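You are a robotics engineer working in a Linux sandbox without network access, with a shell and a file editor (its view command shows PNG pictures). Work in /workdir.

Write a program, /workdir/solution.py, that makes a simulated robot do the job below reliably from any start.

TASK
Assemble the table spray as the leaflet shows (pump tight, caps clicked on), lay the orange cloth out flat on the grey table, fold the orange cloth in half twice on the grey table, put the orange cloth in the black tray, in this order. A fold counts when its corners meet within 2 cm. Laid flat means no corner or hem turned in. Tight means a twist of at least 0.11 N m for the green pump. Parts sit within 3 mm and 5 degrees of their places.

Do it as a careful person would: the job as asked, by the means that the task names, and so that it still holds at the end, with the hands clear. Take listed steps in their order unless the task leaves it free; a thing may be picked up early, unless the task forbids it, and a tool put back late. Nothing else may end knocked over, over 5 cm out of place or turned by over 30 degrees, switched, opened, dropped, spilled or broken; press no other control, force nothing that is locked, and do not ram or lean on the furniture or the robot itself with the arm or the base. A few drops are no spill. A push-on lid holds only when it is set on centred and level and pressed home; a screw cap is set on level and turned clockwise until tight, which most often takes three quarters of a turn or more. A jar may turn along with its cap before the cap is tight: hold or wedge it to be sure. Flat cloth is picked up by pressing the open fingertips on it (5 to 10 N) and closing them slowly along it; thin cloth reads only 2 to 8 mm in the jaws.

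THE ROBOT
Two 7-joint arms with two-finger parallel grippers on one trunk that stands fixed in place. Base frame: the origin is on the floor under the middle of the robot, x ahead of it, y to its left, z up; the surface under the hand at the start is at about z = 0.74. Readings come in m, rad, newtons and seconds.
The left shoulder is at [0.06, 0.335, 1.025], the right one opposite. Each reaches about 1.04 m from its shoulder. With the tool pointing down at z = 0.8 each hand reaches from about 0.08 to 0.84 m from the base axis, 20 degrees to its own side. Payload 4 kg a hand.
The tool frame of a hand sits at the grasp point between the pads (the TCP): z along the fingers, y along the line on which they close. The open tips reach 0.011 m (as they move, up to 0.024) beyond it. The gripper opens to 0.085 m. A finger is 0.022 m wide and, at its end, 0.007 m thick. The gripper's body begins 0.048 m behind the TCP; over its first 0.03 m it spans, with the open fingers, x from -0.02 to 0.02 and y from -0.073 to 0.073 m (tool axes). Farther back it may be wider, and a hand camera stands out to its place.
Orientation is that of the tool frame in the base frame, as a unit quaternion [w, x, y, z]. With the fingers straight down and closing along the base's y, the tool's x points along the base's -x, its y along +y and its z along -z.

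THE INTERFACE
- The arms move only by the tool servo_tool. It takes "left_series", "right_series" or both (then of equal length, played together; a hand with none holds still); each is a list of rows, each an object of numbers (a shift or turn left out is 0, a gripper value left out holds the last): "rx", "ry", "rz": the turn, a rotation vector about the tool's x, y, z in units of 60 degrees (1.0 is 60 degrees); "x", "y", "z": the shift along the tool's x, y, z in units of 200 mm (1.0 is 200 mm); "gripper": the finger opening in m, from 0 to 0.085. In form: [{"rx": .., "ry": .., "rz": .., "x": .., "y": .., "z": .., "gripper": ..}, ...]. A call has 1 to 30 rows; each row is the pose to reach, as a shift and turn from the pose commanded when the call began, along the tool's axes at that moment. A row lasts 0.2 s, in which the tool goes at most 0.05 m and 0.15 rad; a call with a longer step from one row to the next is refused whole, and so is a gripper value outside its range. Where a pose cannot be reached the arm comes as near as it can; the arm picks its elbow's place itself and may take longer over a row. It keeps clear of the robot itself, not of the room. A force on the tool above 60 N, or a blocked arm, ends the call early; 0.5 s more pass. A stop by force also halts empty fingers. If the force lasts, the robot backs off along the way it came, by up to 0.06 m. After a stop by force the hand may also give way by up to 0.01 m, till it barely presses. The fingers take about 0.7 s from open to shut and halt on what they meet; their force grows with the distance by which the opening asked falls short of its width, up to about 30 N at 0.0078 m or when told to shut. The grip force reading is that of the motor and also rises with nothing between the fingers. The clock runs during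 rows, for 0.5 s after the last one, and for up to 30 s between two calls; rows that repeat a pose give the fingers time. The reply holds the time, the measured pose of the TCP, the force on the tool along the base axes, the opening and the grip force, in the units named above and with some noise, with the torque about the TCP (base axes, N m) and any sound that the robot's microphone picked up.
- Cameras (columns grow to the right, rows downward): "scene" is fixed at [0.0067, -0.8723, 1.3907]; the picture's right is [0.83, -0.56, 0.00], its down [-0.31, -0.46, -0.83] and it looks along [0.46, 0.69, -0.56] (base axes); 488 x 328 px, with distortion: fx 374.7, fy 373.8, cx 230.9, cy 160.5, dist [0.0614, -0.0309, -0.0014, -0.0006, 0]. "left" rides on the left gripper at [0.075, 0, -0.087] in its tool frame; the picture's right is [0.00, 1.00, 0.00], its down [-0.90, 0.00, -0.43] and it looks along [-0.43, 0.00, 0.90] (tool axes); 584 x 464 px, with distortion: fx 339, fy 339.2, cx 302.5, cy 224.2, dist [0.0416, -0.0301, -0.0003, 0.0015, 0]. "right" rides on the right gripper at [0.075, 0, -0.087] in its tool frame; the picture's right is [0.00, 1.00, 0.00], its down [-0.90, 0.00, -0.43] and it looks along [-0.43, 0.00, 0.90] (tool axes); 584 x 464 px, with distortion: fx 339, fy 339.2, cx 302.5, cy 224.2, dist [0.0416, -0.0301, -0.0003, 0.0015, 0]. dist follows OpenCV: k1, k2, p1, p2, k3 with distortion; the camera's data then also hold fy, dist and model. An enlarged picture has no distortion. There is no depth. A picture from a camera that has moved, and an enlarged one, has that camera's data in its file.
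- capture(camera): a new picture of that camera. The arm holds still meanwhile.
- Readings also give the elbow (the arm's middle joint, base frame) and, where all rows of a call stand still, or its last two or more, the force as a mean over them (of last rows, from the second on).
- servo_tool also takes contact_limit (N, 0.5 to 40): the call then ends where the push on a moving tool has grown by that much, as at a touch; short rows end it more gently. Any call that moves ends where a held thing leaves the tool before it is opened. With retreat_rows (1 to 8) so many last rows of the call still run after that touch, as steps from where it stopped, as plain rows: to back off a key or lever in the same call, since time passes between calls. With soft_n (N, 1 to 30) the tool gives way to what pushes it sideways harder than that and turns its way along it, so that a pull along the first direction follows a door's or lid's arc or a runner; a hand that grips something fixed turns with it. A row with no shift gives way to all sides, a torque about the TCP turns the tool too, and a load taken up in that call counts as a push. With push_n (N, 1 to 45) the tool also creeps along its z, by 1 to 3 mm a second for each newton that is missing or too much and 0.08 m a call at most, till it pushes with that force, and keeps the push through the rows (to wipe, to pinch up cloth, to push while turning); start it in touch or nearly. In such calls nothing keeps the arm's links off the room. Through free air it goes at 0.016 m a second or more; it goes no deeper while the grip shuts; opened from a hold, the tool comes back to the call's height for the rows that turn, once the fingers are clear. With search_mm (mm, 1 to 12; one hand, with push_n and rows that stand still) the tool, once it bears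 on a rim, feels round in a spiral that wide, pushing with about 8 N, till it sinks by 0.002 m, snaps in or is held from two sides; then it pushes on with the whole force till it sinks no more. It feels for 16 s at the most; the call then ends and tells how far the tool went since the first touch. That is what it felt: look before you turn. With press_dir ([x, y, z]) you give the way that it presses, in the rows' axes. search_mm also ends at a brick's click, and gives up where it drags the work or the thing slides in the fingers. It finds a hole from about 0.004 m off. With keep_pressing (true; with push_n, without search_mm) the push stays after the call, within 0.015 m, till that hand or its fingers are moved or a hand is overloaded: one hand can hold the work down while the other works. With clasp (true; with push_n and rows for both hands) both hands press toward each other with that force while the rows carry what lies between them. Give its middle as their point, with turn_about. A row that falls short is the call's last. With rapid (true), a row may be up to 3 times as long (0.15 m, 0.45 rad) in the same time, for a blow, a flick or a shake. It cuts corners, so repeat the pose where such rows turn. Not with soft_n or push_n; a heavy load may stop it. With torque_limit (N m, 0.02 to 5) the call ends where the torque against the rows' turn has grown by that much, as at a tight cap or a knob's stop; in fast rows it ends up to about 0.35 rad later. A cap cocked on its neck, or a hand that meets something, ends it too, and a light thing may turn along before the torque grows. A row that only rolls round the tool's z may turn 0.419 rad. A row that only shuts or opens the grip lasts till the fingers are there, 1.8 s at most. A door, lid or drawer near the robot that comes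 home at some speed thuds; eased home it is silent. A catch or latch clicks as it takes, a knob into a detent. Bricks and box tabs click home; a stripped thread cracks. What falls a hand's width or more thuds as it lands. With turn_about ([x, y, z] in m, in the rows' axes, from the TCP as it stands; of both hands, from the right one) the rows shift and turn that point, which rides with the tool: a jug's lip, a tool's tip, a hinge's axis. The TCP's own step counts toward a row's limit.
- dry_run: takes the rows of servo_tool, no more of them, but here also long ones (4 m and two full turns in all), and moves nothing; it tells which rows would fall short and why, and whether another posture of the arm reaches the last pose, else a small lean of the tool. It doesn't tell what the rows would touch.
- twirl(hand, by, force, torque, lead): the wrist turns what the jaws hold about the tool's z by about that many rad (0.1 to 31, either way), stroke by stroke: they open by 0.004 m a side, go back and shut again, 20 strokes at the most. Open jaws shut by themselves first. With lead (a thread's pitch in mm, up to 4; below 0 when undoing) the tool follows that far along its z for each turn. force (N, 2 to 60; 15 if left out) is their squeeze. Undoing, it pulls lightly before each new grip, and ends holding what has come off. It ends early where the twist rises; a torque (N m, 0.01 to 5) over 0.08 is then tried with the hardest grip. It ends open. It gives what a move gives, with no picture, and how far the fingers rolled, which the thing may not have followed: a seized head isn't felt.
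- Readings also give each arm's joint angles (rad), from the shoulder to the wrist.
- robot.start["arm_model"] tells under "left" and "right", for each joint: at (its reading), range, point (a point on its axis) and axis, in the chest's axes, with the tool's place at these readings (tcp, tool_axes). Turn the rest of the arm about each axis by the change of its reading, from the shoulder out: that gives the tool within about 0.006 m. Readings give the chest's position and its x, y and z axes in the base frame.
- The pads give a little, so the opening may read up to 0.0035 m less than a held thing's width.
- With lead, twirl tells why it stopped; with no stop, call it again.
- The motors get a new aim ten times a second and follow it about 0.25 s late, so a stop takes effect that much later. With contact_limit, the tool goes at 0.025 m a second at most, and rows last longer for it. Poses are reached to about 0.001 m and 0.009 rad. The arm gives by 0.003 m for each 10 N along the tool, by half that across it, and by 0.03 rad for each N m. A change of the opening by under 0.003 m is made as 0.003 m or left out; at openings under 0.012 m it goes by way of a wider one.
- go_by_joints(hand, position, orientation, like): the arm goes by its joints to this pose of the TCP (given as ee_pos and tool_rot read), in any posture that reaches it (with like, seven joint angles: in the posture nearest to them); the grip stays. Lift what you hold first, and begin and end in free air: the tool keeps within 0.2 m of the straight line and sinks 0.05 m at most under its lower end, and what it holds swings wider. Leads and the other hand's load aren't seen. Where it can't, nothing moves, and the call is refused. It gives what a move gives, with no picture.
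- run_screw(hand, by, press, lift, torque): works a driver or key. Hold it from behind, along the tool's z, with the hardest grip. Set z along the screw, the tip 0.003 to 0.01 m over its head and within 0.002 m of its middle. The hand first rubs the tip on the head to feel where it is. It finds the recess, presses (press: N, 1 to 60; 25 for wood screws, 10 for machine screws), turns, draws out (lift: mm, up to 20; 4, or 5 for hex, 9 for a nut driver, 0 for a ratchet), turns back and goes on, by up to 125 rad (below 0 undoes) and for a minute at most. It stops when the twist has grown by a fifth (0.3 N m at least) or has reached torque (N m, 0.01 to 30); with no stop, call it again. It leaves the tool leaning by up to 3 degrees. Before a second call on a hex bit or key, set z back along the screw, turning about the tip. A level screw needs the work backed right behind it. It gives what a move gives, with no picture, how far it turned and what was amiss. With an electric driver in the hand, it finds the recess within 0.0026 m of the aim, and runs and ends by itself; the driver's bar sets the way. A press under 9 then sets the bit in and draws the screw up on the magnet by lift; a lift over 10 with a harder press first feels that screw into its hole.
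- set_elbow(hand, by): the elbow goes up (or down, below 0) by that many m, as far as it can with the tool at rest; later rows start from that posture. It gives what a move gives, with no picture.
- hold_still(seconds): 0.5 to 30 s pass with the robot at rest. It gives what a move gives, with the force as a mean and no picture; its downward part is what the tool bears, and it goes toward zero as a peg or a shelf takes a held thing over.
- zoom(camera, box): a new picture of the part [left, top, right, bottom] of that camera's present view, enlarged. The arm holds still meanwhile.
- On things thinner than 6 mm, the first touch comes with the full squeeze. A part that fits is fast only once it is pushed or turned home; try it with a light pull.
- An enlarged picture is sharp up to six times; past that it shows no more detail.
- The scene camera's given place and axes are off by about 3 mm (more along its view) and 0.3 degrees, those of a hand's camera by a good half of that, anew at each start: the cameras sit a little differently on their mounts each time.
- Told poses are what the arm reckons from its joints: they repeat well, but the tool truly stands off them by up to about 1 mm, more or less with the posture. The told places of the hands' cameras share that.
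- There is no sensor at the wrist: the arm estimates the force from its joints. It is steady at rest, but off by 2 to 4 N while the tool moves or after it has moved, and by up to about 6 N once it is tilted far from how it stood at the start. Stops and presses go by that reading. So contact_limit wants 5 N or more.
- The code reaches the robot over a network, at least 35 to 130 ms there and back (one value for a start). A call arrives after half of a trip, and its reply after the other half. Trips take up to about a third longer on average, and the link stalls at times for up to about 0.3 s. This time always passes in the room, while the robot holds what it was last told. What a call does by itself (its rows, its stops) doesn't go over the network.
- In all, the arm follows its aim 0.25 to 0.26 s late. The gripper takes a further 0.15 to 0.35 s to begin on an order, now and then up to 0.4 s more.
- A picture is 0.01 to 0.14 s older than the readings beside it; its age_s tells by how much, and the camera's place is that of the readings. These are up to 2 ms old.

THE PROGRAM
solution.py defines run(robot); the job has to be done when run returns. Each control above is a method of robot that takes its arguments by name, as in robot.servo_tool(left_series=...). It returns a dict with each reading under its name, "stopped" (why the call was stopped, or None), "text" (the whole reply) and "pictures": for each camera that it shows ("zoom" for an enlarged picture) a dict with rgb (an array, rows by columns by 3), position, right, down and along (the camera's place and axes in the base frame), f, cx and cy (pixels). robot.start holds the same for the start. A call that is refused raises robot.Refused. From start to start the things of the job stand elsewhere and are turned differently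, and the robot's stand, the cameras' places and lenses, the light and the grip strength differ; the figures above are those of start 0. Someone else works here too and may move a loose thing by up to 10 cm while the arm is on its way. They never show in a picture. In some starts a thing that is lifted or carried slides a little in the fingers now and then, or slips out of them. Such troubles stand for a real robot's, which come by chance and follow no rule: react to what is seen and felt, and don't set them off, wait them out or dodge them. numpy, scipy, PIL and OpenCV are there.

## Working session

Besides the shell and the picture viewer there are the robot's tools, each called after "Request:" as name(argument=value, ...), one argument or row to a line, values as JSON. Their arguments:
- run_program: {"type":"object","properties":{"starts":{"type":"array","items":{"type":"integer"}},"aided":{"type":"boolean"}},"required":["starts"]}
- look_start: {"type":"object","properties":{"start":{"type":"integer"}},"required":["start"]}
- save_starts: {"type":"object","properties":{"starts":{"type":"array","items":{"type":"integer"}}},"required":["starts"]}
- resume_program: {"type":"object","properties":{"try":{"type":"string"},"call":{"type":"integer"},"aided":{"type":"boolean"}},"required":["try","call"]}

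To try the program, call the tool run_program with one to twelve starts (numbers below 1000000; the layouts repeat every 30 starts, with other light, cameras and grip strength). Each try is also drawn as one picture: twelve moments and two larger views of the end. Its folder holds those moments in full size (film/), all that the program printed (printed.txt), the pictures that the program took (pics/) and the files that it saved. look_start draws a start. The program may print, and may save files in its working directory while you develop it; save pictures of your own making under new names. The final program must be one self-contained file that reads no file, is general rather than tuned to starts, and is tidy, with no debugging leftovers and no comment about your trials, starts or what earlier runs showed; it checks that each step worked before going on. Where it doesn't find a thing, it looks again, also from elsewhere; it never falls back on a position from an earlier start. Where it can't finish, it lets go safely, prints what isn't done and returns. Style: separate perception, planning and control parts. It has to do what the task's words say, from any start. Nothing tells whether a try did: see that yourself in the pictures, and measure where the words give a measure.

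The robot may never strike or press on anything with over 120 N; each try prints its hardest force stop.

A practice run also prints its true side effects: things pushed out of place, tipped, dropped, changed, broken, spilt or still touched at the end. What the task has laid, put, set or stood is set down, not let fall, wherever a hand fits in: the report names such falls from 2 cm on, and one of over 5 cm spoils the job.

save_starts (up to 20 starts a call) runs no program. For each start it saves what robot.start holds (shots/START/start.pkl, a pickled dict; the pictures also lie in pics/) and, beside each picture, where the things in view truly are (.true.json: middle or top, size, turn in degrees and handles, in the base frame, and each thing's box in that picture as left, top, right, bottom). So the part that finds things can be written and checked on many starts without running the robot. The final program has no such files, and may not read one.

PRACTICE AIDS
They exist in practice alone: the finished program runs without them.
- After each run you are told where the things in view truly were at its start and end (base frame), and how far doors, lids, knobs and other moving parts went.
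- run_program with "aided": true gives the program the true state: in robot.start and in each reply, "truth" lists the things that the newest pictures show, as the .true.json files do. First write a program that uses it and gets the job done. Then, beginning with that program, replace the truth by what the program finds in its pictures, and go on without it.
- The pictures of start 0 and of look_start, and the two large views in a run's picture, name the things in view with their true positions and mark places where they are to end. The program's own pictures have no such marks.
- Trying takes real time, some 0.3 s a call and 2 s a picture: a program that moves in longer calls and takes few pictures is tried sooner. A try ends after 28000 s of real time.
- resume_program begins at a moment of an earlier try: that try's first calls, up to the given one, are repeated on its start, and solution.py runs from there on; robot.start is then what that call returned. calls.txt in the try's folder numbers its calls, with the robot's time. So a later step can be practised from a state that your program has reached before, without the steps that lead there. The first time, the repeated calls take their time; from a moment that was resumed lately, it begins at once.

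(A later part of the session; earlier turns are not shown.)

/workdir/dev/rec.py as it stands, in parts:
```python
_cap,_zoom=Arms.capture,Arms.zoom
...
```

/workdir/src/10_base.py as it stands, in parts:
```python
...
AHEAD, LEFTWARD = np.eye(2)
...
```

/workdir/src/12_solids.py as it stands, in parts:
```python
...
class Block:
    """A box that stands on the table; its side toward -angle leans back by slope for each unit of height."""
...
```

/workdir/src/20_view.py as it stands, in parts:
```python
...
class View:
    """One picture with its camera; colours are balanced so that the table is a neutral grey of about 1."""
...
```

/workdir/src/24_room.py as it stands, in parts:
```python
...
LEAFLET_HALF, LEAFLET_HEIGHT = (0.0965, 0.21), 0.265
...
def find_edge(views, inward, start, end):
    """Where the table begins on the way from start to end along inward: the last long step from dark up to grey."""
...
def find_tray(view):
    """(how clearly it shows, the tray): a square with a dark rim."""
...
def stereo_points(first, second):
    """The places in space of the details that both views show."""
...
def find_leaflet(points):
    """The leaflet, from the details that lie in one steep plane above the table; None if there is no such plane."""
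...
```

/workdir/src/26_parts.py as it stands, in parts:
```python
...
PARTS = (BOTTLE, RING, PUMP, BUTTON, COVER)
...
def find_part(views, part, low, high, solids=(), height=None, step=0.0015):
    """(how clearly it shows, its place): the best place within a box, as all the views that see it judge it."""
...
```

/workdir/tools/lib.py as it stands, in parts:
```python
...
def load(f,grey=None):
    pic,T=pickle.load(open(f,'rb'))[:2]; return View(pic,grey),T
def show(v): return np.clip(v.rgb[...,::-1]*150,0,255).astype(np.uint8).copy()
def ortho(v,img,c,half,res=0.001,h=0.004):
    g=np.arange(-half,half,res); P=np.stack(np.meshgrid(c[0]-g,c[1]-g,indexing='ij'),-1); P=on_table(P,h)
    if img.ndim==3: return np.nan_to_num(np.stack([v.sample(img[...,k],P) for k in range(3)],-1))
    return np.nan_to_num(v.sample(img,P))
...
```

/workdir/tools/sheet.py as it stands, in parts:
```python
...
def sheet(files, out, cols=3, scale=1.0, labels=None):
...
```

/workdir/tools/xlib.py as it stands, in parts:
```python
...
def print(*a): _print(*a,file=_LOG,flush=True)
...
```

```bash
cd /workdir && for f in dev/common.py dev/rec.py dev/clothrec.py dev/asm1.py dev/cyc1.py tools/build.sh tools/lib.py tools/ed.py tools/t6.py tools/t12.py tools/t13.py tools/t16.py tools/sheet.py; do echo "## $f"; cat $f; done; ls runs; ls runs/024_start61
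```

```text
## dev/common.py
import pickle, time
_LOG=open('log.txt','w')
def log(*a): print(*a,file=_LOG,flush=True)
TRUTH={}
np.set_printoptions(precision=4,suppress=True,linewidth=200)
def start_id(robot):
    p=np.array(robot.start['left_ee_pos']+robot.start['right_ee_pos'])
    return int(np.argmin(np.abs(np.array(STARTS)-p).sum(1)))
_call=Arms.call
_N=[0]
def _logged(self,control,**kw):
    rep=_call(self,control,**kw); _N[0]+=1
    for t in rep.get('truth') or []: TRUTH[t['name']]=t
    if control not in('capture','zoom'):
        sides=[s for s in SIDES if s+'_series' in kw or kw.get('hand')==s]
        opt={k:v for k,v in kw.items() if not k.endswith('series')}
        s=''.join(f" {h[0].upper()} {rep[h+'_ee_pos']} y{self.pose(h).yaw:.0f} l{np.round(self.pose(h).lean)} e{np.round((np.array(rep[h+'_elbow'])-elbow_place(h,self.pose(h)))*100).astype(int).tolist()} F{rep[h+'_wrist_force']} o{rep[h+'_opening']} g{rep[h+'_finger_force']:.0f}" for h in sides)
        extra={k:v for k,v in rep.items() if not k.startswith(('left_','right_','chest','left joints','right joints')) and k not in('text','truth','pictures','time_s','stopped') and not k.startswith('stopped in')}
        log(f"  [{_N[0]}] {rep['time_s']} {control[:5]} {opt or ''}{s} {(rep['stopped'] or '').replace('the force on the tool changed by as much as was asked','TOUCH').replace('stopped in row','r').split('; the commanded pose now')[0][:160]} {extra or ''}")
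    return rep
Arms.call=_logged
def cl(tag=''):
    t=TRUTH['orange cloth']; log('CLOTH',tag,t['own_corners'],t['lies_open'],t['top_z']); return np.array(t['own_corners'])
def snap(arms,cam,name,box=None):
    pic=arms.call('capture',camera=cam)['pictures'][cam] if box is None else arms.call('zoom',camera=cam,box=[int(b) for b in box])['pictures']['zoom']
    pickle.dump((pic,dict(TRUTH)),open(f'{_N[0]:03d}_{name}.pkl','wb')); return pic
def tipshot(arms,side,name,w=70):
    return snap(arms,side,name,[302-w,275-w*0.9,302+w,275+w*0.7])
def sym(side,p,closing,lean=(0,0)):
    c=[Pose(p,closing+k,np.array(lean,float)) for k in(90,-90)]
    return min(c,key=lambda q:abs(wrist_roll(side,q)))
## dev/rec.py
_cap,_zoom=Arms.capture,Arms.zoom
SAVE=[True]
def _save(v,kind):
    if SAVE[0]: pickle.dump((_PIC[0],dict(TRUTH),v.grey),open(f'{_N[0]:03d}_{kind}.pkl','wb'))
    return v
_PIC=[None]; _vinit=View.__init__
def _init(self,p,grey=None): _PIC[0]=p; _vinit(self,p,grey)
View.__init__=_init
Arms.capture=lambda s,*a,**k:_save(_cap(s,*a,**k),'cap')
Arms.zoom=lambda s,*a,**k:_save(_zoom(s,*a,**k),'zoom')
def mm(a): return np.round(np.array(a)*1000).astype(int).tolist()
def spread(tag):
    C=np.array(TRUTH['orange cloth']['own_corners']); d=(C-C.mean(0))[:,:2]
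    log('SPREAD',tag,mm(d),'z',mm(C[:,2]-TABLE_Z),'max',mm(max(norm((a-b)[:2]) for a in C for b in C)),TRUTH['orange cloth']['lies_open']); return max(norm((a-b)[:2]) for a in C for b in C)
## dev/clothrec.py
import json
_J=open('data.jsonl','w'); CTX={}; ADV=[1.0]; RELPRESS=[4.0]
def FRONTS(f): return (f,-f)
def corners(): return np.array(TRUTH['orange cloth']['own_corners'])
def rec(**k):
    t=TRUTH['orange cloth']; print(json.dumps(dict(CTX,n=_N[0],C=t['own_corners'],open=t['lies_open'],top=t['top_z'],**k),default=lambda a:np.asarray(a).tolist()),file=_J,flush=True)
def MARK(tag):
    rec(tag=tag); log('MARK',tag,mm(corners()-[0,0,TABLE_Z]),TRUTH['orange cloth']['lies_open'],TRUTH['orange cloth']['top_z'])
def SEEN(tag,c):
    q,g=c.quadrangle(); C=corners()
    rec(tag='seen'+tag,quad=q,gaps=g,area=c.area,hem=c.hem.mean(),seams=len(c.seams),whole=bool(c.whole))
    log('SEEN',tag,'sides',mm(side_lengths(q)),'gaps',mm(g),'area %.4f hem %.2f'%(c.area,c.hem.mean()),len(c.seams),c.whole,'tc',len(c.true_corners()),'| true',mm(side_lengths(C[:,:2])),TRUTH['orange cloth']['lies_open'])
def err1():
    C=corners()[:,:2]; return min(max(norm(C[0]-C[1]),norm(C[2]-C[3])),max(norm(C[0]-C[3]),norm(C[1]-C[2])))
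def err2():
    C=corners()[:,:2]; return max(norm(a-b) for a in C for b in C)
## dev/asm1.py
NM=dict(zip(PARTS,("white mister bottle","yellow neck ring","green pump","spray button","blue cover")))
def HOOK(tag,part):
    t=TRUTH.get(NM[part]); b=TRUTH.get(NM[BOTTLE])
    if t and b: log('HOOK',tag,part.name,'rel',mm(np.array(t['centre'][:2])-b['centre'][:2]),'off',mm(t['foot_top_z'][0]-TABLE_Z-part.seat),'tilt',t['tilt'],'| bottle tilt',b['tilt'])
def assemble(robot):
    arms=Arms(robot)
    room=survey(arms); log('ROOM',room.edge,room.leaflet,room.tray,{p.name:x for p,x in room.places.items()})
    A=Assembly(arms,room); A.run(); log('SQUINT',A.squint)
    mat=plan_mat(room.edge,room.fixtures()); log('MAT',mat,room.left_end); A.set_aside(mat); log('BOTTLE',room.places[BOTTLE],arms.state['time_s'])
    return arms,room,mat
## dev/cyc1.py
CYCLES=2; LIMIT=1000
def pick(rng,base,**opts): return replace(base,**{k:float(rng.choice(v)) for k,v in opts.items()})
def cycles(arms,room,mat,rng):
    W=ClothWork(arms,room,mat); axes=[heading(room.tray.angle+a) for a in (0,90,180,270)]
    late=lambda: arms.state['time_s']>LIMIT
    for k in range(CYCLES):
        if k:
            if arms.state['time_s']>LIMIT-280: return
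            CTX.update(stage='undo'); W.shake_out(cloth)
        CTX.clear(); CTX.update(cycle=k,stage='lay'); cloth=W.flatten()
        f1=pick(rng,FIRST_FOLD,opening=[0.04,0.055],taut=[0,0.002],drag=[0.055,0.08],lead=[0.005])
        CTX.update(stage='f1',knack=f1.__dict__); way=W.fold(cloth,AHEAD,f1); CTX['way']=way
        cloth=W.look(0.44); SEEN('f1',cloth); log('ERR1',mm(err1()),f1)
        if err1()>0.02: continue
        f2=pick(rng,SECOND_FOLD,opening=[0.055,0.07,0.07],press=[12,18,18],lean=[0,0,35],lead=[0.003])
        CTX.update(stage='f2',knack=f2.__dict__); way=W.fold(cloth,left_of(way),f2); CTX['way']=way
        cloth=W.look(0.32,0.01); SEEN('f2',cloth); log('ERR2',mm(err2()),f2)
        for j in range(4):
            if way is None or err2()>0.04 or late(): break
            c=cloth.quadrangle()[0].mean(0); open_=left_of(way)*np.sign(left_of(way)@(corners()[:,:2].mean(0)-c))
            kind=str(rng.choice(['spine','spinenear','open','opennear','free','freenear']+['trail']*6*int(j%2==0 and max(way@a for a in axes if a[1]<-0.6)>0.6)))
            edge={'spin':way,'trai':way,'open':open_,'free':-way}[kind[:4]]
            toward=open_ if kind[:4]!='open' else -way
            aside=0.035*np.sign(left_of(edge)@toward)*kind.endswith('near')
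            st=pick(rng,STOWING,opening=[0.035,0.045],lead=[6],press=[8],inset=[0.006 if edge is way else 0.004]); st=replace(st,release=st.opening); ADV[0]=1.0; RELPRESS[0]=4.0
            trail=float(rng.choice([0.06,0.08])) if kind=='trail' else 0.0
            CTX.update(stage='st%d'%j,knack=dict(st.__dict__,kind=kind,trail=trail),way0=way)
            if j%2: new=W.stow(cloth,edge,mat.centre,[heading(a) for a in range(0,360,45)],0.0,st,aside)
            else: new=W.stow(cloth,edge,room.tray.xy,[a for a in axes if a[1]<-0.6] if trail else axes,TRAY_FLOOR,st,aside,trail)
            if new is None: break
            way=heading(bearing(way)+bearing(new)-bearing(edge))
            CTX['way']=way; cloth=W.look(0.32,0.01); SEEN('st',cloth); log('ERRS',mm(err2()),kind,trail,st.opening)
def run(robot):
    arms,room,mat=assemble(robot)
    cycles(arms,room,mat,np.random.default_rng(int(abs(arms.state['left_ee_pos'][0]*1e4)+room.cloth.area*1e7)))
## tools/build.sh
#!/bin/bash
# build.sh [dev files...]: src only if none
cd /workdir
if [ $# -eq 0 ]; then cat src/*.py > solution.py; else cat src/*.py dev/starts.py dev/common.py "$@" > solution.py; fi
python3 tools/check.py && date
## tools/lib.py
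import glob,pickle,sys,os
for _f in sorted(glob.glob('/workdir/src/*.py')):
    exec(compile(open(_f).read(),_f,'exec'))
sys.path.insert(0,'/workdir/tools')
from sheet import sheet
np.set_printoptions(precision=4,suppress=True,linewidth=200)
def load(f,grey=None):
    pic,T=pickle.load(open(f,'rb'))[:2]; return View(pic,grey),T
def show(v): return np.clip(v.rgb[...,::-1]*150,0,255).astype(np.uint8).copy()
def ortho(v,img,c,half,res=0.001,h=0.004):
    g=np.arange(-half,half,res); P=np.stack(np.meshgrid(c[0]-g,c[1]-g,indexing='ij'),-1); P=on_table(P,h)
    if img.ndim==3: return np.nan_to_num(np.stack([v.sample(img[...,k],P) for k in range(3)],-1))
    return np.nan_to_num(v.sample(img,P))
def tag(f): return f.split('runs/')[-1].replace('_start','s')[:-4]
if os.path.exists('/workdir/v/a.png'): os.remove('/workdir/v/a.png')
## tools/ed.py
def sub(f,a,b,n=1):
    f='/workdir/'+f; s=open(f).read(); assert a in s,(f,a); open(f,'w').write(s.replace(a,b,n))
def cut(f,a,b,new):
    f='/workdir/'+f; s=open(f).read(); i=s.index(a); j=s.index(b,i+1) if b else len(s); open(f,'w').write(s[:i]+new+s[j:])
## tools/t6.py
exec(open('/workdir/tools/lib.py').read())
from layouts import things
NM=dict(zip(PARTS,("white mister bottle","yellow neck ring","green pump","spray button","blue cover")))
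def room_of(i):
    T=things(i)
    for f in glob.glob(f'runs/01[2-4]_start{i}/*.pkl')[:12]:
        for k,x in pickle.load(open(f,'rb'))[1].items():
            if k!='orange cloth': T.setdefault(k,x)
    if any(n not in T for n in [*NM.values(),'cloth tray','grey table','orange cloth']): return None
    e=T['grey table']['top'][0]-0.35
    l=T.get('leaflet',dict(centre=[e+0.5,T['grey table']['top'][1]+0.05],yaw=-90)); t=T['cloth tray']
    r=Room(e,T["grey table"]["top"][1]+0.6,Block(np.array(l['centre'][:2]),l['yaw']+90,LEAFLET_HALF,0.265,0.57),Block(np.array(t['top'][:2]),t['yaw'],(0.11,0.11),0.03))
    c=np.array(T['orange cloth']['corners'])[:,:2]; c=c.mean(0)+(c-c.mean(0))*1.15
    r.cloth=Cloth(resampled(np.vstack([np.linspace(a,b,30) for a,b in zip(c,np.roll(c,-1,0))])),None,None,True)
    for p,n in NM.items(): r.note(p,np.array(T[n]['centre'][:2]))
    return r
if __name__=='__main__':
  for i in range(30):
    room=room_of(i)
    if room is None: print(i,'-'); continue
    import time; t=time.time(); st=plan_station(room); s=f"{i:2d} B{room.places[BOTTLE]} {st and st[0]} {time.time()-t:.1f}"
    if st: room.places[BOTTLE]=st[0]
    b=room.places[BOTTLE]
    m,pose=plan_hold(b,room)
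    s+=f" hold {m*1000:+.0f} az{bearing(pose.lean):.0f} dip{90-norm(pose.lean):.0f}"
    for p in PARTS[1:]:
        a,c=plan_pick(p,room,pose),plan_pick(p,room,None)
        s+=f" | {p.name[-4:]} {a[0]*1000:+.0f}/{a[2]:.0f} {c[0]*1000:+.0f}/{c[2]:.0f}"; del room.places[p]; 
        room.bottle_height=p.seat+p.height if p is not RING else 0.127
    print(s)
## tools/t12.py
__name__='x'
exec(open('/workdir/tools/t6.py').read())
import time
for i in range(30):
    room=room_of(i)
    if room is None: continue
    S=room.fixtures(); mat=plan_mat(room.edge,S); c=mat.centre; S[1]=replace(S[1],hollow=True); t=time.time()
    m,way,r=plan_fold(c,0.295,(AHEAD,-AHEAD),mat,S,FIRST_FOLD); s=f"{i:2d} e{room.edge:.2f} c{c} f1 {m*1000:+.0f} {bearing(way):.0f}"
    c2=c-way*0.015
    for lean in (0,45):
        m,way,r=plan_fold(c2,0.147,(LEFTWARD,-LEFTWARD),mat,S,replace(SECOND_FOLD,lean=lean)); s+=f" | f2 {m*1000:+.0f} {bearing(way):.0f} {[round(norm(x[0].lean)) for x in r.values()]}"
        m,w2,r=plan_stow(c+way*0.055,way,0.145,room.tray.xy,[heading(room.tray.angle+a) for a in (0,90,180,270)],0.004,S,STOWING); s+=f" st {m*1000:+.0f} {bearing(w2):.0f}"
    print(s,'%.1f'%(time.time()-t))
## tools/t13.py
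exec(open('/workdir/tools/lib.py').read())
import json
ims=[]
for d in sys.argv[2:]:
    for l in open(d+'/data.jsonl'):
        r=json.loads(l)
        if r['tag'] in sys.argv[1].split(','):
            v,T=load(glob.glob(f"{d}/{r['n']:03d}_*.pkl")[0]); v=load(glob.glob(f"{d}/{r['n']:03d}_*.pkl")[0],pickle.load(open(glob.glob(f"{d}/{r['n']:03d}_*.pkl")[0],'rb'))[2])[0]
            C=np.array(r['C']); c=np.mean(r['quad'],0); half=0.11 if r['area']<0.03 else 0.19
            im=ortho(v,np.clip(v.rgb[...,::-1]*150,0,255),c,half,half/190,0.008).astype(np.uint8).copy()
            for k,p in enumerate(C):
                q=((c-p[:2])+half)/(half/190); cv2.circle(im,(int(q[1]),int(q[0])),2,[(255,0,0),(0,160,0),(0,0,0),(255,255,255)][k],-1)
            cv2.putText(im,f"{d[-7:]} {r['n']} {r['stage']}",(3,14),0,0.45,(0,255,255),1); ims.append(im[:380,:380])
sheet(ims,'/workdir/v/a.png',4,1.0,['']*len(ims))
## tools/t16.py
import json,sys,numpy as np,glob,re
def perp(v): return np.array([-v[1],v[0]])
def fmt(a): return ' '.join('%+3.0f'%x for x in np.ravel(a))
for d in sys.argv[1:]:
    R=[json.loads(l) for l in open(d+'/data.jsonl')]; held=re.findall(r'o(0\.\d+) g\d+.*o(0\.\d+) g\d+.*\nMARK pinched',open(d+'/log.txt').read())
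    for cyc in sorted({r.get('cycle',0) for r in R}):
        S={(r['stage'],r['tag']):r for r in R if r.get('cycle')==cyc}
        if ('f2','seenf2') not in S or ('f2','hang') not in S: continue
        flat=np.array(S['lay','seenlay']['C'])[:,:2]; w1=np.array(S['f1','seenf1']['way']); C1=np.array(S['f1','seenf1']['C'])[:,:2]
        w2=np.array(S['f2','seenf2']['way']); k=S['f2','seenf2']['knack']
        bottom=(flat-flat.mean(0))@w1>0; ax=perp(w1); ax=ax if ax@w2>-0.1 else -ax
        front=(C1-C1.mean(0))@ax>0
        try: o=[int(np.flatnonzero((bottom==b)&(front==f))[0]) for b,f in ((0,1),(1,1),(1,0),(0,0))]
        except IndexError: continue
        g=lambda t:np.array(S['f2',t]['C'])[o]*1000
        C1=C1[o]*1000; P=g('pinched')[:,:2]; sg=np.array([1,1,-1,-1])
        side=perp(w2)*np.sign(perp(ax)@w1)
        E=g('seenf2'); E0=E[:,:2]-E[:,:2].mean(0); H=g('hang')
        print(d[-2:],cyc,'w%2.0f p%2.0f l%2.0f'%(k['opening']*1000,k['press'],k['lean']),'turn%3.0f'%np.degrees(np.arccos(np.clip(ax@w2,-1,1))),'| f1 lat',fmt([(C1[0]-C1[1])@ax,(C1[2]-C1[3])@ax]),'len',fmt([(C1[0]-C1[1])@w1,(C1[3]-C1[2])@w1]),
          '| gath',fmt((C1-P)@ax*sg),'| hang',fmt(H[:,2]-H[:,2].mean()),'| lag',fmt(E0@w2),'side',fmt(E0@side),'| %2.0f'%max(np.linalg.norm(a-b) for a in E0 for b in E0),'z',fmt(E[:,2]-740))
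## tools/sheet.py
import sys, numpy as np, cv2
def sheet(files, out, cols=3, scale=1.0, labels=None):
    ims=[cv2.imread(f) if isinstance(f,str) else f for f in files]
    ims=[cv2.resize(i,None,fx=scale,fy=scale,interpolation=cv2.INTER_AREA if scale<1 else cv2.INTER_CUBIC) for i in ims]
    h=max(i.shape[0] for i in ims); w=max(i.shape[1] for i in ims)
    rows=(len(ims)+cols-1)//cols
    S=np.zeros((rows*h,cols*w,3),np.uint8)
    for k,i in enumerate(ims):
        r,c=divmod(k,cols); S[r*h:r*h+i.shape[0],c*w:c*w+i.shape[1]]=i
        lab=labels[k] if labels else (files[k].replace('/pics','')[-28:] if isinstance(files[k],str) else str(k))
        cv2.putText(S,lab,(c*w+3,r*h+14),0,0.45,(0,255,255),1)
    cv2.imwrite(out,S)
if __name__=='__main__':
    sheet(sys.argv[4:],sys.argv[1],int(sys.argv[2]),float(sys.argv[3]))
003_start0
004_start1
004_start8
005_start0
005_start7
006_start16
006_start2
006_start22
006_start4
007_start2
008_start2
008_start22
008_start24
008_start5
008_start8
008_start9
009_start2
010_start2
011_start2
012_start16
012_start22
012_start24
012_start3
012_start5
012_start9
013_start5
014_start1
014_start10
014_start11
014_start12
014_start13
014_start15
014_start17
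014_start20
014_start6
014_start7
015_start5
016_start30
016_start31
016_start32
016_start33
016_start34
016_start35
016_start36
016_start37
016_start38
016_start39
016_start40
016_start41
017_start38
018_start38
019_start37
020_start37
021_start37
022_start37
023_start60
024_start61
024_start62
024_start63
024_start64
024_start65
024_start66
024_start67
024_start68
024_start69
024_start70
024_start71
024_start72
002_cap.pkl
003_cap.pkl
005_cap.pkl
006_cap.pkl
008_cap.pkl
009_cap.pkl
011_cap.pkl
012_cap.pkl
014_cap.pkl
015_cap.pkl
018_cap.pkl
019_zoom.pkl
021_cap.pkl
022_zoom.pkl
024_cap.pkl
025_zoom.pkl
027_cap.pkl
035_cap.pkl
036_zoom.pkl
039_cap.pkl
043_cap.pkl
044_zoom.pkl
052_cap.pkl
054_cap.pkl
055_zoom.pkl
057_cap.pkl
065_cap.pkl
066_zoom.pkl
076_cap.pkl
078_cap.pkl
079_zoom.pkl
081_cap.pkl
089_cap.pkl
090_zoom.pkl
098_cap.pkl
100_cap.pkl
101_zoom.pkl
103_cap.pkl
111_cap.pkl
112_zoom.pkl
119_cap.pkl
125_cap.pkl
126_zoom.pkl
129_cap.pkl
130_zoom.pkl
146_cap.pkl
147_zoom.pkl
163_cap.pkl
165_cap.pkl
166_zoom.pkl
179_cap.pkl
180_zoom.pkl
195_cap.pkl
196_zoom.pkl
211_cap.pkl
212_zoom.pkl
225_cap.pkl
227_cap.pkl
228_zoom.pkl
246_cap.pkl
249_cap.pkl
250_zoom.pkl
267_cap.pkl
270_cap.pkl
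271_zoom.pkl
283_cap.pkl
284_zoom.pkl
296_cap.pkl
297_zoom.pkl
310_cap.pkl
311_zoom.pkl
325_cap.pkl
326_zoom.pkl
343_cap.pkl
344_zoom.pkl
361_cap.pkl
363_cap.pkl
364_zoom.pkl
376_cap.pkl
377_zoom.pkl
389_cap.pkl
390_zoom.pkl
402_cap.pkl
403_zoom.pkl
412_cap.pkl
413_zoom.pkl
425_cap.pkl
426_zoom.pkl
438_cap.pkl
439_zoom.pkl
451_cap.pkl
452_zoom.pkl
calls.txt
data.jsonl
film
film.png
log.txt
pics
printed.txt
solution.py
```

```bash
cd /workdir && grep -n "PICK spray\|GLANCE\|Trouble" runs/024_start63/log.txt | tail -20; tail -22 runs/024_start63/log.txt | cut -c1-260; cat runs/024_start63/printed.txt | tail -5; echo ----; cat runs/024_start64/log.txt | cut -c1-200 | tail; ls runs/024_start64
```

```text
13:GLANCE left yellow ring 0.21 [1, -1]
24:GLANCE right bottle 0.32 [-1, -1]
43:GLANCE left green pump 0.26 [-3, 1]
61:PICK spray button 0.03 135.0 0.0
72:PICK spray button 0.03 135.0 0.0
78:PICK spray button -0.023831927100417673 210.0 -12.0
85:PICK spray button -0.014818180363311406 225.0 -12.0
92:PICK spray button 0.03 135.0 0.0
98:PICK spray button -0.039999999999999966 165.0 0.0
  [108] 241.6 servo  L [0.399, 0.481, 1.0721] y180 l[20.  0.] e[10, -19, 1] F[0.8, -0.6, 0.6] o0.0405 g0  
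  [110] 243.4 servo  L [0.4787, 0.2588, 1.0724] y180 l[20.  0.] e[1, -29, -7] F[-0.5, 1.1, 1.2] o0.0405 g0  
PICK spray button -0.014818180363311406 225.0 -12.0
  [112] 247.4 servo  L [0.2976, 0.222, 0.92] y225 l[-0. -0.] e[-2, -37, -17] F[0.9, 1.1, 1.9] o0.0405 g0  
  [114] 249.5 servo  L [0.3211, 0.2065, 0.9207] y225 l[-0. -0.] e[-3, -36, -18] F[0.9, 1.4, 0.7] o0.0405 g0  
  [116] 251.5 servo  L [0.3214, 0.217, 0.9197] y225 l[-0. -0.] e[-2, -36, -17] F[1.5, 1.7, 1.4] o0.0405 g0  
  [119] 255.0 servo  L [0.538, 0.3594, 1.0748] y180 l[20.  0.] e[6, -26, -5] F[0.3, 1.0, 0.4] o0.0405 g0  
  [121] 257.2 servo  L [0.3607, 0.3799, 1.0723] y180 l[20.  0.] e[11, -31, -2] F[0.1, 0.3, 0.6] o0.0405 g0  
  [123] 259.2 servo  L [0.4385, 0.1598, 1.0727] y180 l[20. -0.] e[-4, -33, -13] F[-0.4, 2.1, 0.5] o0.0405 g0  
PICK spray button 0.03 135.0 0.0
  [125] 263.2 servo  L [0.408, -0.0972, 0.9207] y135 l[-0. -0.] e[-13, -17, -13] F[-0.3, 0.0, 0.7] o0.0405 g0  
  [127] 265.7 servo  L [0.3572, -0.0989, 0.92] y135 l[0. 0.] e[-15, -17, -14] F[-0.8, -0.5, 1.1] o0.0405 g0  
  [129] 270.1 servo  L [0.4793, 0.4092, 1.0705] y180 l[20. -0.] e[12, -27, -4] F[0.5, 0.7, 1.8] o0.0405 g0  
  [131] 272.4 servo  L [0.2994, 0.4303, 1.072] y180 l[20. -0.] e[22, -29, 0] F[1.2, 0.1, 1.3] o0.0405 g0  
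  [133] 274.4 servo  L [0.3796, 0.2101, 1.0724] y180 l[20. -0.] e[5, -42, -18] F[0.1, 1.2, 1.0] o0.0405 g0  
PICK spray button -0.039999999999999966 165.0 0.0
  [135] 277.7 servo  L [0.2871, 0.298, 0.9207] y165 l[-0.  0.] e[7, -38, -13] F[0.2, 0.1, 1.0] o0.0405 g0  
  [137] 280.0 servo  L [0.3043, 0.3459, 0.92] y165 l[0. 0.] e[10, -34, -10] F[-0.5, 0.9, 1.7] o0.0405 g0  
  [139] 282.0 servo  L [0.2872, 0.3167, 0.9202] y165 l[0. 0.] e[8, -36, -11] F[0.0, 1.2, 2.2] o0.0405 g0  
  [141] 284.8 servo  L [0.5803, 0.4603, 1.0724] y180 l[20. -0.] e[14, -25, -8] F[-0.4, 0.7, 0.5] o0.0405 g0  
  [143] 286.5 servo  L [0.399, 0.4792, 1.0709] y180 l[21.  0.] e[21, -26, -3] F[0.6, 1.1, 0.7] o0.0405 g0  
  [145] 288.6 servo  L [0.479, 0.2596, 1.0719] y180 l[19.  0.] e[7, -36, -14] F[1.0, 0.5, 0.9] o0.0405 g0  
    self.take(part)
    ~~~~~~~~~^^^^^^
  File "solution.py", line 1634, in take
    raise Trouble(f"the {part.name} cannot be taken")
<run_path>.Trouble: the spray button cannot be taken
----
  [4] 3.1 servo  L [0.4204, 0.2398, 1.0799] y-0 l[30. -0.] e[-4, -8, 0] F[2.0, -1.4, 0.2] o0.0852 g0 R [0.4198, -0.2403, 1.0796] y360 l[30.  0.] e[-4, 8, 0] F[-0.9, 0.3, -1.7] o0.0852 g0  
  [7] 10.0 servo  L [0.5395, 0.3597, 1.0729] y180 l[20.  0.] e[0, -7, 1] F[0.1, 0.5, -0.9] o0.0852 g0 R [0.5388, -0.3602, 1.0724] y180 l[20. -0.] e[0, 6, 1] F[-0.6, -0.5, 0.0] o0.0852 g0  
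  [10] 12.5 servo  L [0.3598, 0.3807, 1.0729] y180 l[20.  0.] e[1, -14, 1] F[0.9, -0.8, 1.6] o0.0852 g0 R [0.3601, -0.3799, 1.0726] y180 l[20. -0.] e[1, 15, 1] F[0.6, 1.4, -1.2] o0.0852 g0  
  [13] 15.4 servo  L [0.439, 0.1607, 1.0727] y180 l[20. -0.] e[-1, -1, 0] F[0.3, 1.1, 2.4] o0.0852 g0 R [0.4381, -0.1603, 1.0732] y180 l[20.  0.] e[-1, 1, 0] F[0.7, -0.3, -0.1] o0.0852 g0  
  [16] 20.7 servo  L [0.479, 0.4076, 1.0731] y180 l[20.  0.] e[1, -9, 1] F[0.9, 0.7, 0.7] o0.0852 g0 R [0.4794, -0.4078, 1.0732] y180 l[20. -0.] e[1, 9, 1] F[0.7, 0.0, -0.5] o0.0852 g0  
  [19] 23.4 servo  L [0.2995, 0.4326, 1.0733] y180 l[20.  0.] e[7, -17, 3] F[-1.5, -0.1, -0.1] o0.0852 g0 R [0.2999, -0.4321, 1.0736] y180 l[20. -0.] e[7, 19, 2] F[0.6, -0.8, -0.3] o0.0852 g0  
  [22] 25.4 servo  L [0.3775, 0.2087, 1.0721] y180 l[20.  0.] e[-6, -15, -1] F[1.0, 1.7, 0.3] o0.0852 g0 R [0.379, -0.2086, 1.073] y180 l[20. -0.] e[-7, 17, -2] F[0.7, -0.5, -0.8] o0.0852 g0  
  [25] 30.9 servo  L [0.58, 0.4597, 1.0713] y180 l[20. -0.] e[0, 1, 0] F[0.6, 0.3, 2.1] o0.0852 g0 R [0.579, -0.4605, 1.0727] y180 l[20.  0.] e[0, -3, -1] F[-0.2, -1.1, -1.5] o0.0852 g0  
  [28] 33.6 servo  L [0.4004, 0.4799, 1.0723] y180 l[20. -0.] e[6, -13, 2] F[0.3, 0.3, -0.3] o0.0852 g0 R [0.3995, -0.4802, 1.0726] y180 l[20.  0.] e[7, 15, 2] F[0.8, -0.8, 0.0] o0.0852 g0  
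  [31] 36.6 servo  L [0.4776, 0.2606, 1.0723] y180 l[20.  0.] e[0, -1, 0] F[-0.9, 1.8, 0.7] o0.0852 g0 R [0.4786, -0.2593, 1.0728] y180 l[20.  0.] e[-2, 23, -3] F[0.4, -0.8, -1.4] o0.0852 g0  
002_cap.pkl
003_cap.pkl
005_cap.pkl
006_cap.pkl
008_cap.pkl
009_cap.pkl
011_cap.pkl
012_cap.pkl
014_cap.pkl
015_cap.pkl
017_cap.pkl
018_cap.pkl
020_cap.pkl
021_cap.pkl
023_cap.pkl
024_cap.pkl
026_cap.pkl
027_cap.pkl
029_cap.pkl
030_cap.pkl
032_cap.pkl
033_cap.pkl
calls.txt
data.jsonl
film
film.png
log.txt
pics
printed.txt
solution.py
```

```bash
cd /workdir && cat > tools/t18.py <<'E'
exec(open('/workdir/tools/lib.py').read())
d=sys.argv[1]; fs=sorted(glob.glob(d+'/*_cap.pkl'))[4:]
for k in range(0,min(len(fs),18),6):
    V=[load(f)[0] for f in fs[k:k+6]]; T=load(fs[k+5])[1]; L,R=V[0::2],V[1::2]; every=L+R
    e=find_edge(every,AHEAD,0.1,0.5); print('edge',e,T['grey table']['top'][0]-0.35,'tray',[round(find_tray(v)[0],2) for v in R])
    l=T['leaflet']; lf=Block(np.array(l['centre'][:2]),l['yaw']+90,LEAFLET_HALF,0.265,0.57)
    for p,n in zip(PARTS,("white mister bottle","yellow neck ring","green pump","spray button","blue cover")):
        print(p.name,find_part(L,p,(e or 0.2,-0.12),(0.8,0.62),[lf]),T.get(n,{}).get('centre'))
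    if k==0: sheet([show(v) for v in V],'/workdir/v/a.png',3,0.7)
E
python3 tools/t18.py runs/024_start64; grep ROOM runs/024_start6[34]/log.txt
```

```text
edge 0.28000000000000014 0.28 tray [0.7, 0.78, 0.59]
runs/024_start63/log.txt:ROOM 0.18000000000000008 Block(xy=array([ 0.7408, -0.0239]), angle=-2.979829138942674, half=(0.0965, 0.21), height=0.265, slope=np.float64(0.5881734713351927), hollow=False) Block(xy=array([ 0.3606, -0.3617]), angle=53.0, half=(0.11, 0.11), height=0.03, slope=0.0, hollow=False) {'bottle': array([0.3705, 0.288 ]), 'yellow ring': array([0.315 , 0.1485]), 'green pump': array([0.5085, 0.2805]), 'spray button': array([ 0.468, -0.15 ]), 'blue cover': array([0.441, 0.198])}Traceback (most recent call last):
  File "/workdir/tools/t18.py", line 6, in <module>
    l=T['leaflet']; lf=Block(np.array(l['centre'][:2]),l['yaw']+90,LEAFLET_HALF,0.265,0.57)
      ~^^^^^^^^^^^
KeyError: 'leaflet'
```

```bash
cd /workdir && cat > tools/t18.py <<'E'
exec(open('/workdir/tools/lib.py').read())
d=sys.argv[1]; allf=sorted(glob.glob(d+'/*_cap.pkl')); fs=allf[4:]
A=[load(f)[0] for f in allf[:4]]
lf=find_leaflet(np.vstack([stereo_points(A[0],A[2]),stereo_points(A[1],A[3])])); print(lf)
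for k in range(0,min(len(fs),int(sys.argv[2])),6):
    V=[load(f)[0] for f in fs[k:k+6]]; T=load(fs[k+5])[1]; L,R=V[0:3*2:2],V[1:6:2]; every=L+R
    e=find_edge(every,AHEAD,0.1,0.5); print('edge',e,T['grey table']['top'][0]-0.35,'tray',[round(find_tray(v)[0],2) for v in R])
    for p,n in zip(PARTS,("white mister bottle","yellow neck ring","green pump","spray button","blue cover")):
        print(p.name,find_part(L,p,(e or 0.2,-0.12),(0.8,0.62),[lf]),T.get(n,{}).get('centre'))
    if k==0: ims+=[show(v) for v in L]
E
sed -i '2i ims=[]' tools/t18.py; echo "sheet(ims,'/workdir/v/a.png',3,0.9)" >> tools/t18.py
python3 tools/t18.py runs/024_start64 18; cp v/a.png v/b.png;  python3 tools/t18.py runs/024_start63 6; python3 tools/sheet.py v/c.png 1 1.0 v/a.png v/b.png
```

```text
Block(xy=array([ 0.8501, -0.0475]), angle=-3.9811130525570793, half=(0.0965, np.float64(0.22170339495775962)), height=0.265, slope=np.float64(0.5934881254661079), hollow=False)
edge 0.28000000000000014 0.28 tray [0.7, 0.78, 0.59]
bottle (0.30004287467283364, array([0.508 , 0.0525])) [0.509, 0.048, 0.803]
yellow ring (0.26159692693639686, array([0.3385, 0.06  ])) [0.338, 0.059, 0.744]
green pump (0.09270508499706492, array([0.6775, 0.1155])) [0.689, 0.087, 0.809]
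spray button (0.3534830720336349, array([0.4525, 0.114 ])) [0.453, 0.113, 0.748]
blue cover (0.28851778418929486, array([0.415 , 0.2025])) [0.415, 0.203, 0.756]
edge 0.28000000000000014 0.28 tray [0.77, 0.61, 0.7]
bottle (0.22084958413067987, array([0.3625, 0.099 ])) [0.509, 0.048, 0.803]
yellow ring (0.17550561357946956, array([0.3415, 0.063 ])) [0.338, 0.059, 0.744]
green pump (0.030397562419666964, array([0.5125, 0.09  ])) [0.689, 0.087, 0.809]
spray button (0.3836955250920476, array([0.4525, 0.1155])) [0.453, 0.113, 0.748]
blue cover (0.3007803360621134, array([0.415, 0.204])) [0.415, 0.203, 0.756]
edge 0.28000000000000014 0.28 tray [0.72, 0.76, 0.67]
bottle (0.18820648684221156, array([0.5185, 0.0945])) [0.509, 0.048, 0.803]
yellow ring (0.10214777553782743, array([0.7255, 0.0495])) [0.338, 0.059, 0.744]
green pump (0.2070725490065182, array([0.676, 0.096])) [0.689, 0.087, 0.809]
spray button (0.28426866321002736, array([0.4525, 0.114 ])) [0.453, 0.113, 0.748]
blue cover (0.26564238248048005, array([0.415, 0.204])) [0.415, 0.203, 0.756]
Block(xy=array([ 0.7408, -0.0239]), angle=-2.979829138942674, half=(0.0965, 0.21), height=0.265, slope=np.float64(0.5881734713351927), hollow=False)
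edge 0.18000000000000008 0.18000000000000005 tray [0.63, 0.79, 0.58]
bottle (0.36209843776844164, array([0.3705, 0.288 ])) [0.367, 0.284, 0.803]
yellow ring (0.20035491270177505, array([0.315 , 0.1485])) [0.313, 0.147, 0.744]
green pump (0.35542819951031657, array([0.5085, 0.2805])) [0.508, 0.28, 0.809]
spray button (0.15950018868726842, array([ 0.468, -0.15 ])) [0.467, 0.029, 0.748]
blue cover (0.29585158383404764, array([0.441, 0.198])) [0.441, 0.196, 0.756]
```

View /workdir/v/c.png

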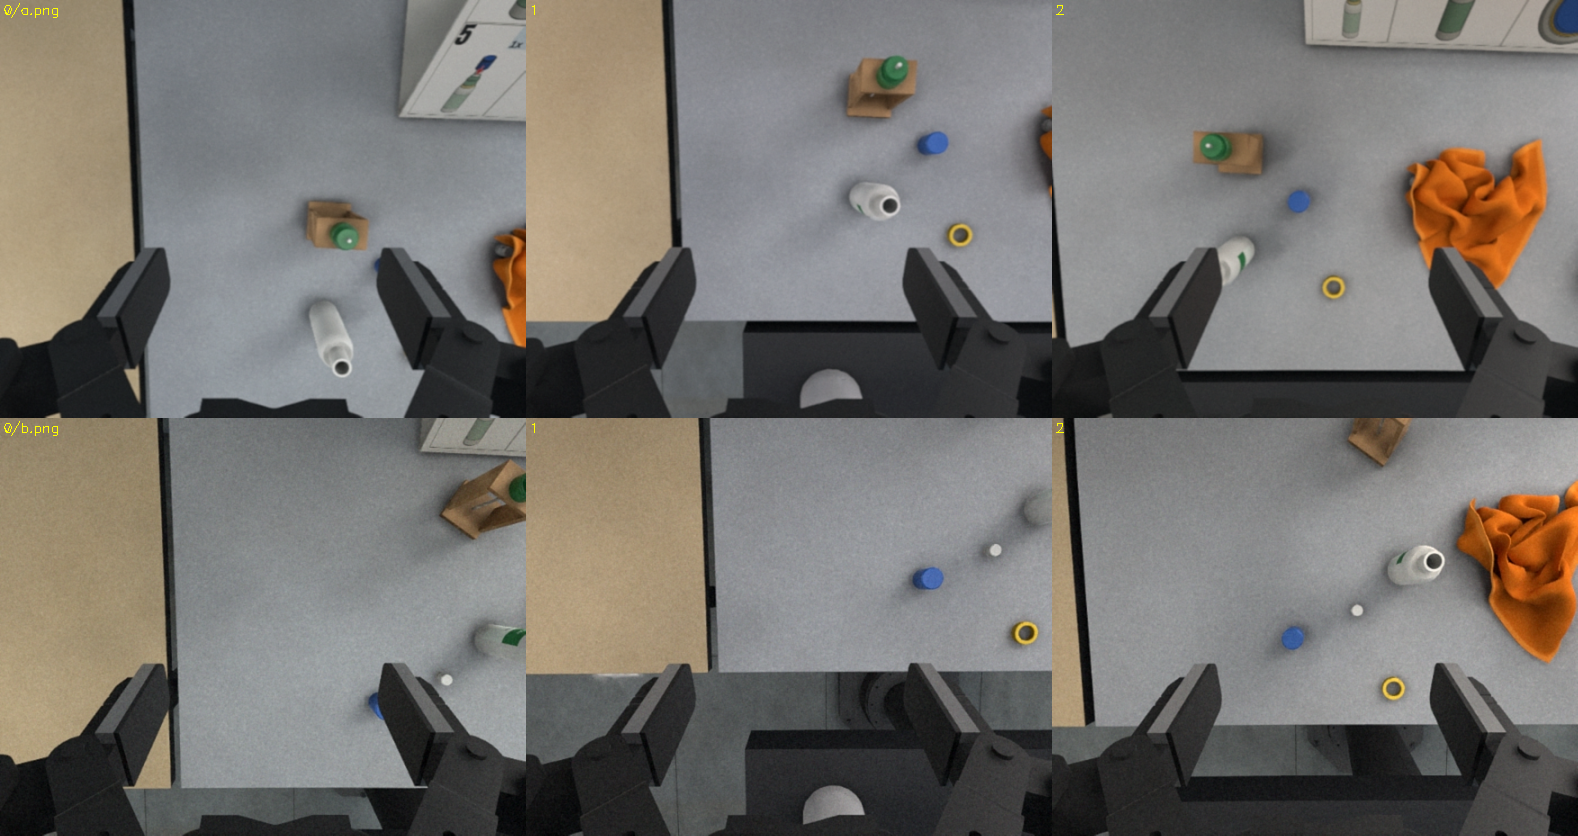

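```bash
cd /workdir && cat > tools/t19.py <<'E'
import pickle,glob,sys
for d in sys.argv[1:]:
    last={}
    for f in sorted(glob.glob(d+'/*.pkl')):
        T=pickle.load(open(f,'rb'))[1]
        for k,t in T.items():
            if k in('grey table',): continue
            p=t.get('centre') or t.get('top') or t.get('middle')
            if k=='orange cloth':
                if k in last: continue
                p=[sum(c[i] for c in t['own_corners'])/4 for i in range(3)]
            if p is None: continue
            if k not in last or max(abs(a-b) for a,b in zip(p,last[k]))>0.008: print(d[-7:],f.split('/')[-1],k,[round(x,3) for x in p],t.get('tilt')); last[k]=p
E
python3 tools/t19.py runs/024_start63 runs/016_start33 runs/012_start3| grep -i "button\|cloth"; python3 tools/t19.py runs/024_start65 runs/024_start66 runs/024_start69 runs/024_start71 | grep -i "tray\|bottle"; cat tools/layouts.py; ls shots
```

```text
start63 002_cap.pkl spray button [0.467, 0.029, 0.748] 0
start63 002_cap.pkl orange cloth [0.449, -0.052, 0.744] None
start63 002_cap.pkl cloth tray [0.359, -0.364, 0.744] None
_start3 002_heap.pkl spray button [0.467, 0.029, 0.748] 0
_start3 002_heap.pkl orange cloth [0.449, -0.052, 0.744] None
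_start3 002_heap.pkl cloth tray [0.359, -0.364, 0.744] None
_start3 010_hangleft.pkl spray button [0.433, 0.048, 0.748] 0
_start3 016_freeleft.pkl spray button [0.471, 0.05, 0.748] 0
_start3 027_hangleft.pkl spray button [0.305, 0.046, 0.748] 90
_start3 033_freeleft.pkl spray button [0.35, 0.038, 0.748] 86
_start3 046_fold1.pkl spray button [0.373, 0.035, 0.748] 90
start65 003_cap.pkl white mister bottle [0.33, 0.276, 0.803] 0
start65 003_cap.pkl cloth tray [0.442, -0.28, 0.744] None
start65 003_cap.pkl black tray [0.442, -0.28, 0.755] 0
start65 141_cap.pkl white mister bottle [0.328, 0.501, 0.803] 0
start65 305_cap.pkl cloth tray [0.417, -0.27, 0.744] None
start65 305_cap.pkl black tray [0.417, -0.27, 0.755] 0
start66 003_cap.pkl white mister bottle [0.586, 0.31, 0.803] 0
start66 003_cap.pkl cloth tray [0.376, -0.266, 0.744] None
start66 003_cap.pkl black tray [0.376, -0.266, 0.755] 0
start66 154_cap.pkl white mister bottle [0.574, 0.375, 0.803] 0
start69 003_cap.pkl white mister bottle [0.428, 0.433, 0.803] 0
start69 003_cap.pkl cloth tray [0.44, -0.273, 0.744] None
start69 003_cap.pkl black tray [0.44, -0.273, 0.755] 0
start69 037_cap.pkl white mister bottle [0.477, 0.425, 0.803] 0
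start71 002_cap.pkl white mister bottle [0.303, 0.207, 0.803] 0
start71 002_cap.pkl cloth tray [0.388, -0.236, 0.744] None
start71 002_cap.pkl black tray [0.388, -0.236, 0.755] 0
start71 192_cap.pkl white mister bottle [0.338, 0.271, 0.763] 95
start71 228_cap.pkl white mister bottle [0.361, 0.269, 0.763] 95
start71 278_cap.pkl white mister bottle [0.376, 0.268, 0.763] 95
start71 442_cap.pkl white mister bottle [0.388, 0.267, 0.761] 90
start71 483_cap.pkl white mister bottle [0.41, 0.264, 0.76] 90
start71 531_cap.pkl white mister bottle [0.411, 0.28, 0.762] 94
start71 551_cap.pkl white mister bottle [0.462, 0.365, 0.763] 95
import json,glob,numpy as np
def things(i):
    T={}
    for f in glob.glob(f'/workdir/shots/{i}/pics/*.true.json'):
        for t in json.load(open(f))['things']: T[t['name']]=t
    return T
if __name__=='__main__':
  for i in range(30):
    T=things(i); e=T['grey table']['top'][0]-0.34; ty=T['grey table']['top'][1]
    s=f"{i:2d} e{e:.2f} ty{ty:+.2f}"
    L=T.get('leaflet')
    if L:
        a=np.radians(L['yaw']+90); n=np.array([np.cos(a),np.sin(a)]); t=np.array([-n[1],n[0]]); c=np.array(L['centre'][:2])-n*0.0965
        p,q=c-t*0.21,c+t*0.21; s+=f" foot({p[0]:.2f},{p[1]:+.2f})-({q[0]:.2f},{q[1]:+.2f})"
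    for n,k in(('cloth tray','T'),('pump stand','S'),('white mister bottle','B'),('orange cloth','C')):
        t=T.get(n)
        if t: c=t.get('top') or t['centre']; s+=f" {k}({c[0]:.2f},{c[1]:+.2f}"+(f",{t['yaw']%90:.0f})" if k=='T' else ')')
    print(s)
0
1
10
11
12
13
14
15
16
17
18
19
2
20
21
22
23
24
25
26
27
28
29
3
4
5
6
7
8
9
```

```bash
cd /workdir && ls shots/3/pics runs/016_start33 | head -30; grep -c . runs/016_start33/log.txt; grep "ROOM\|PICK\|GAP" runs/016_start33/log.txt | cut -c1-500; cat > tools/t20.py <<'E'
exec(open('/workdir/tools/lib.py').read())
ims=[]
for f in ['runs/024_start63/008_cap.pkl','runs/024_start63/003_cap.pkl','runs/024_start63/014_cap.pkl']:
    v,T=load(f); ims.append(ortho(v,show(v),(0.467,0.029),0.08,0.0004).astype(np.uint8))
pic=pickle.load(open('shots/3/start.pkl','rb'))['pictures']
for c in ('left','right','scene'):
    v=View(pic[c]); 
    if c=='scene': v.clear[:]=True
    ims.append(ortho(v,show(v),(0.467,0.029),0.08,0.0004).astype(np.uint8))
sheet(ims,'/workdir/v/a.png',3,1.0)
E
python3 tools/t20.py
```

```text
runs/016_start33:
film
film.png
pics
printed.txt
solution.py

shots/3/pics:
000_left.json
000_left.png
000_left.true.json
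000_right.json
000_right.png
000_right.true.json
000_scene.json
000_scene.png
000_scene.true.jsongrep: runs/016_start33/log.txt: No such file or directory
grep: runs/016_start33/log.txt: No such file or directory
```

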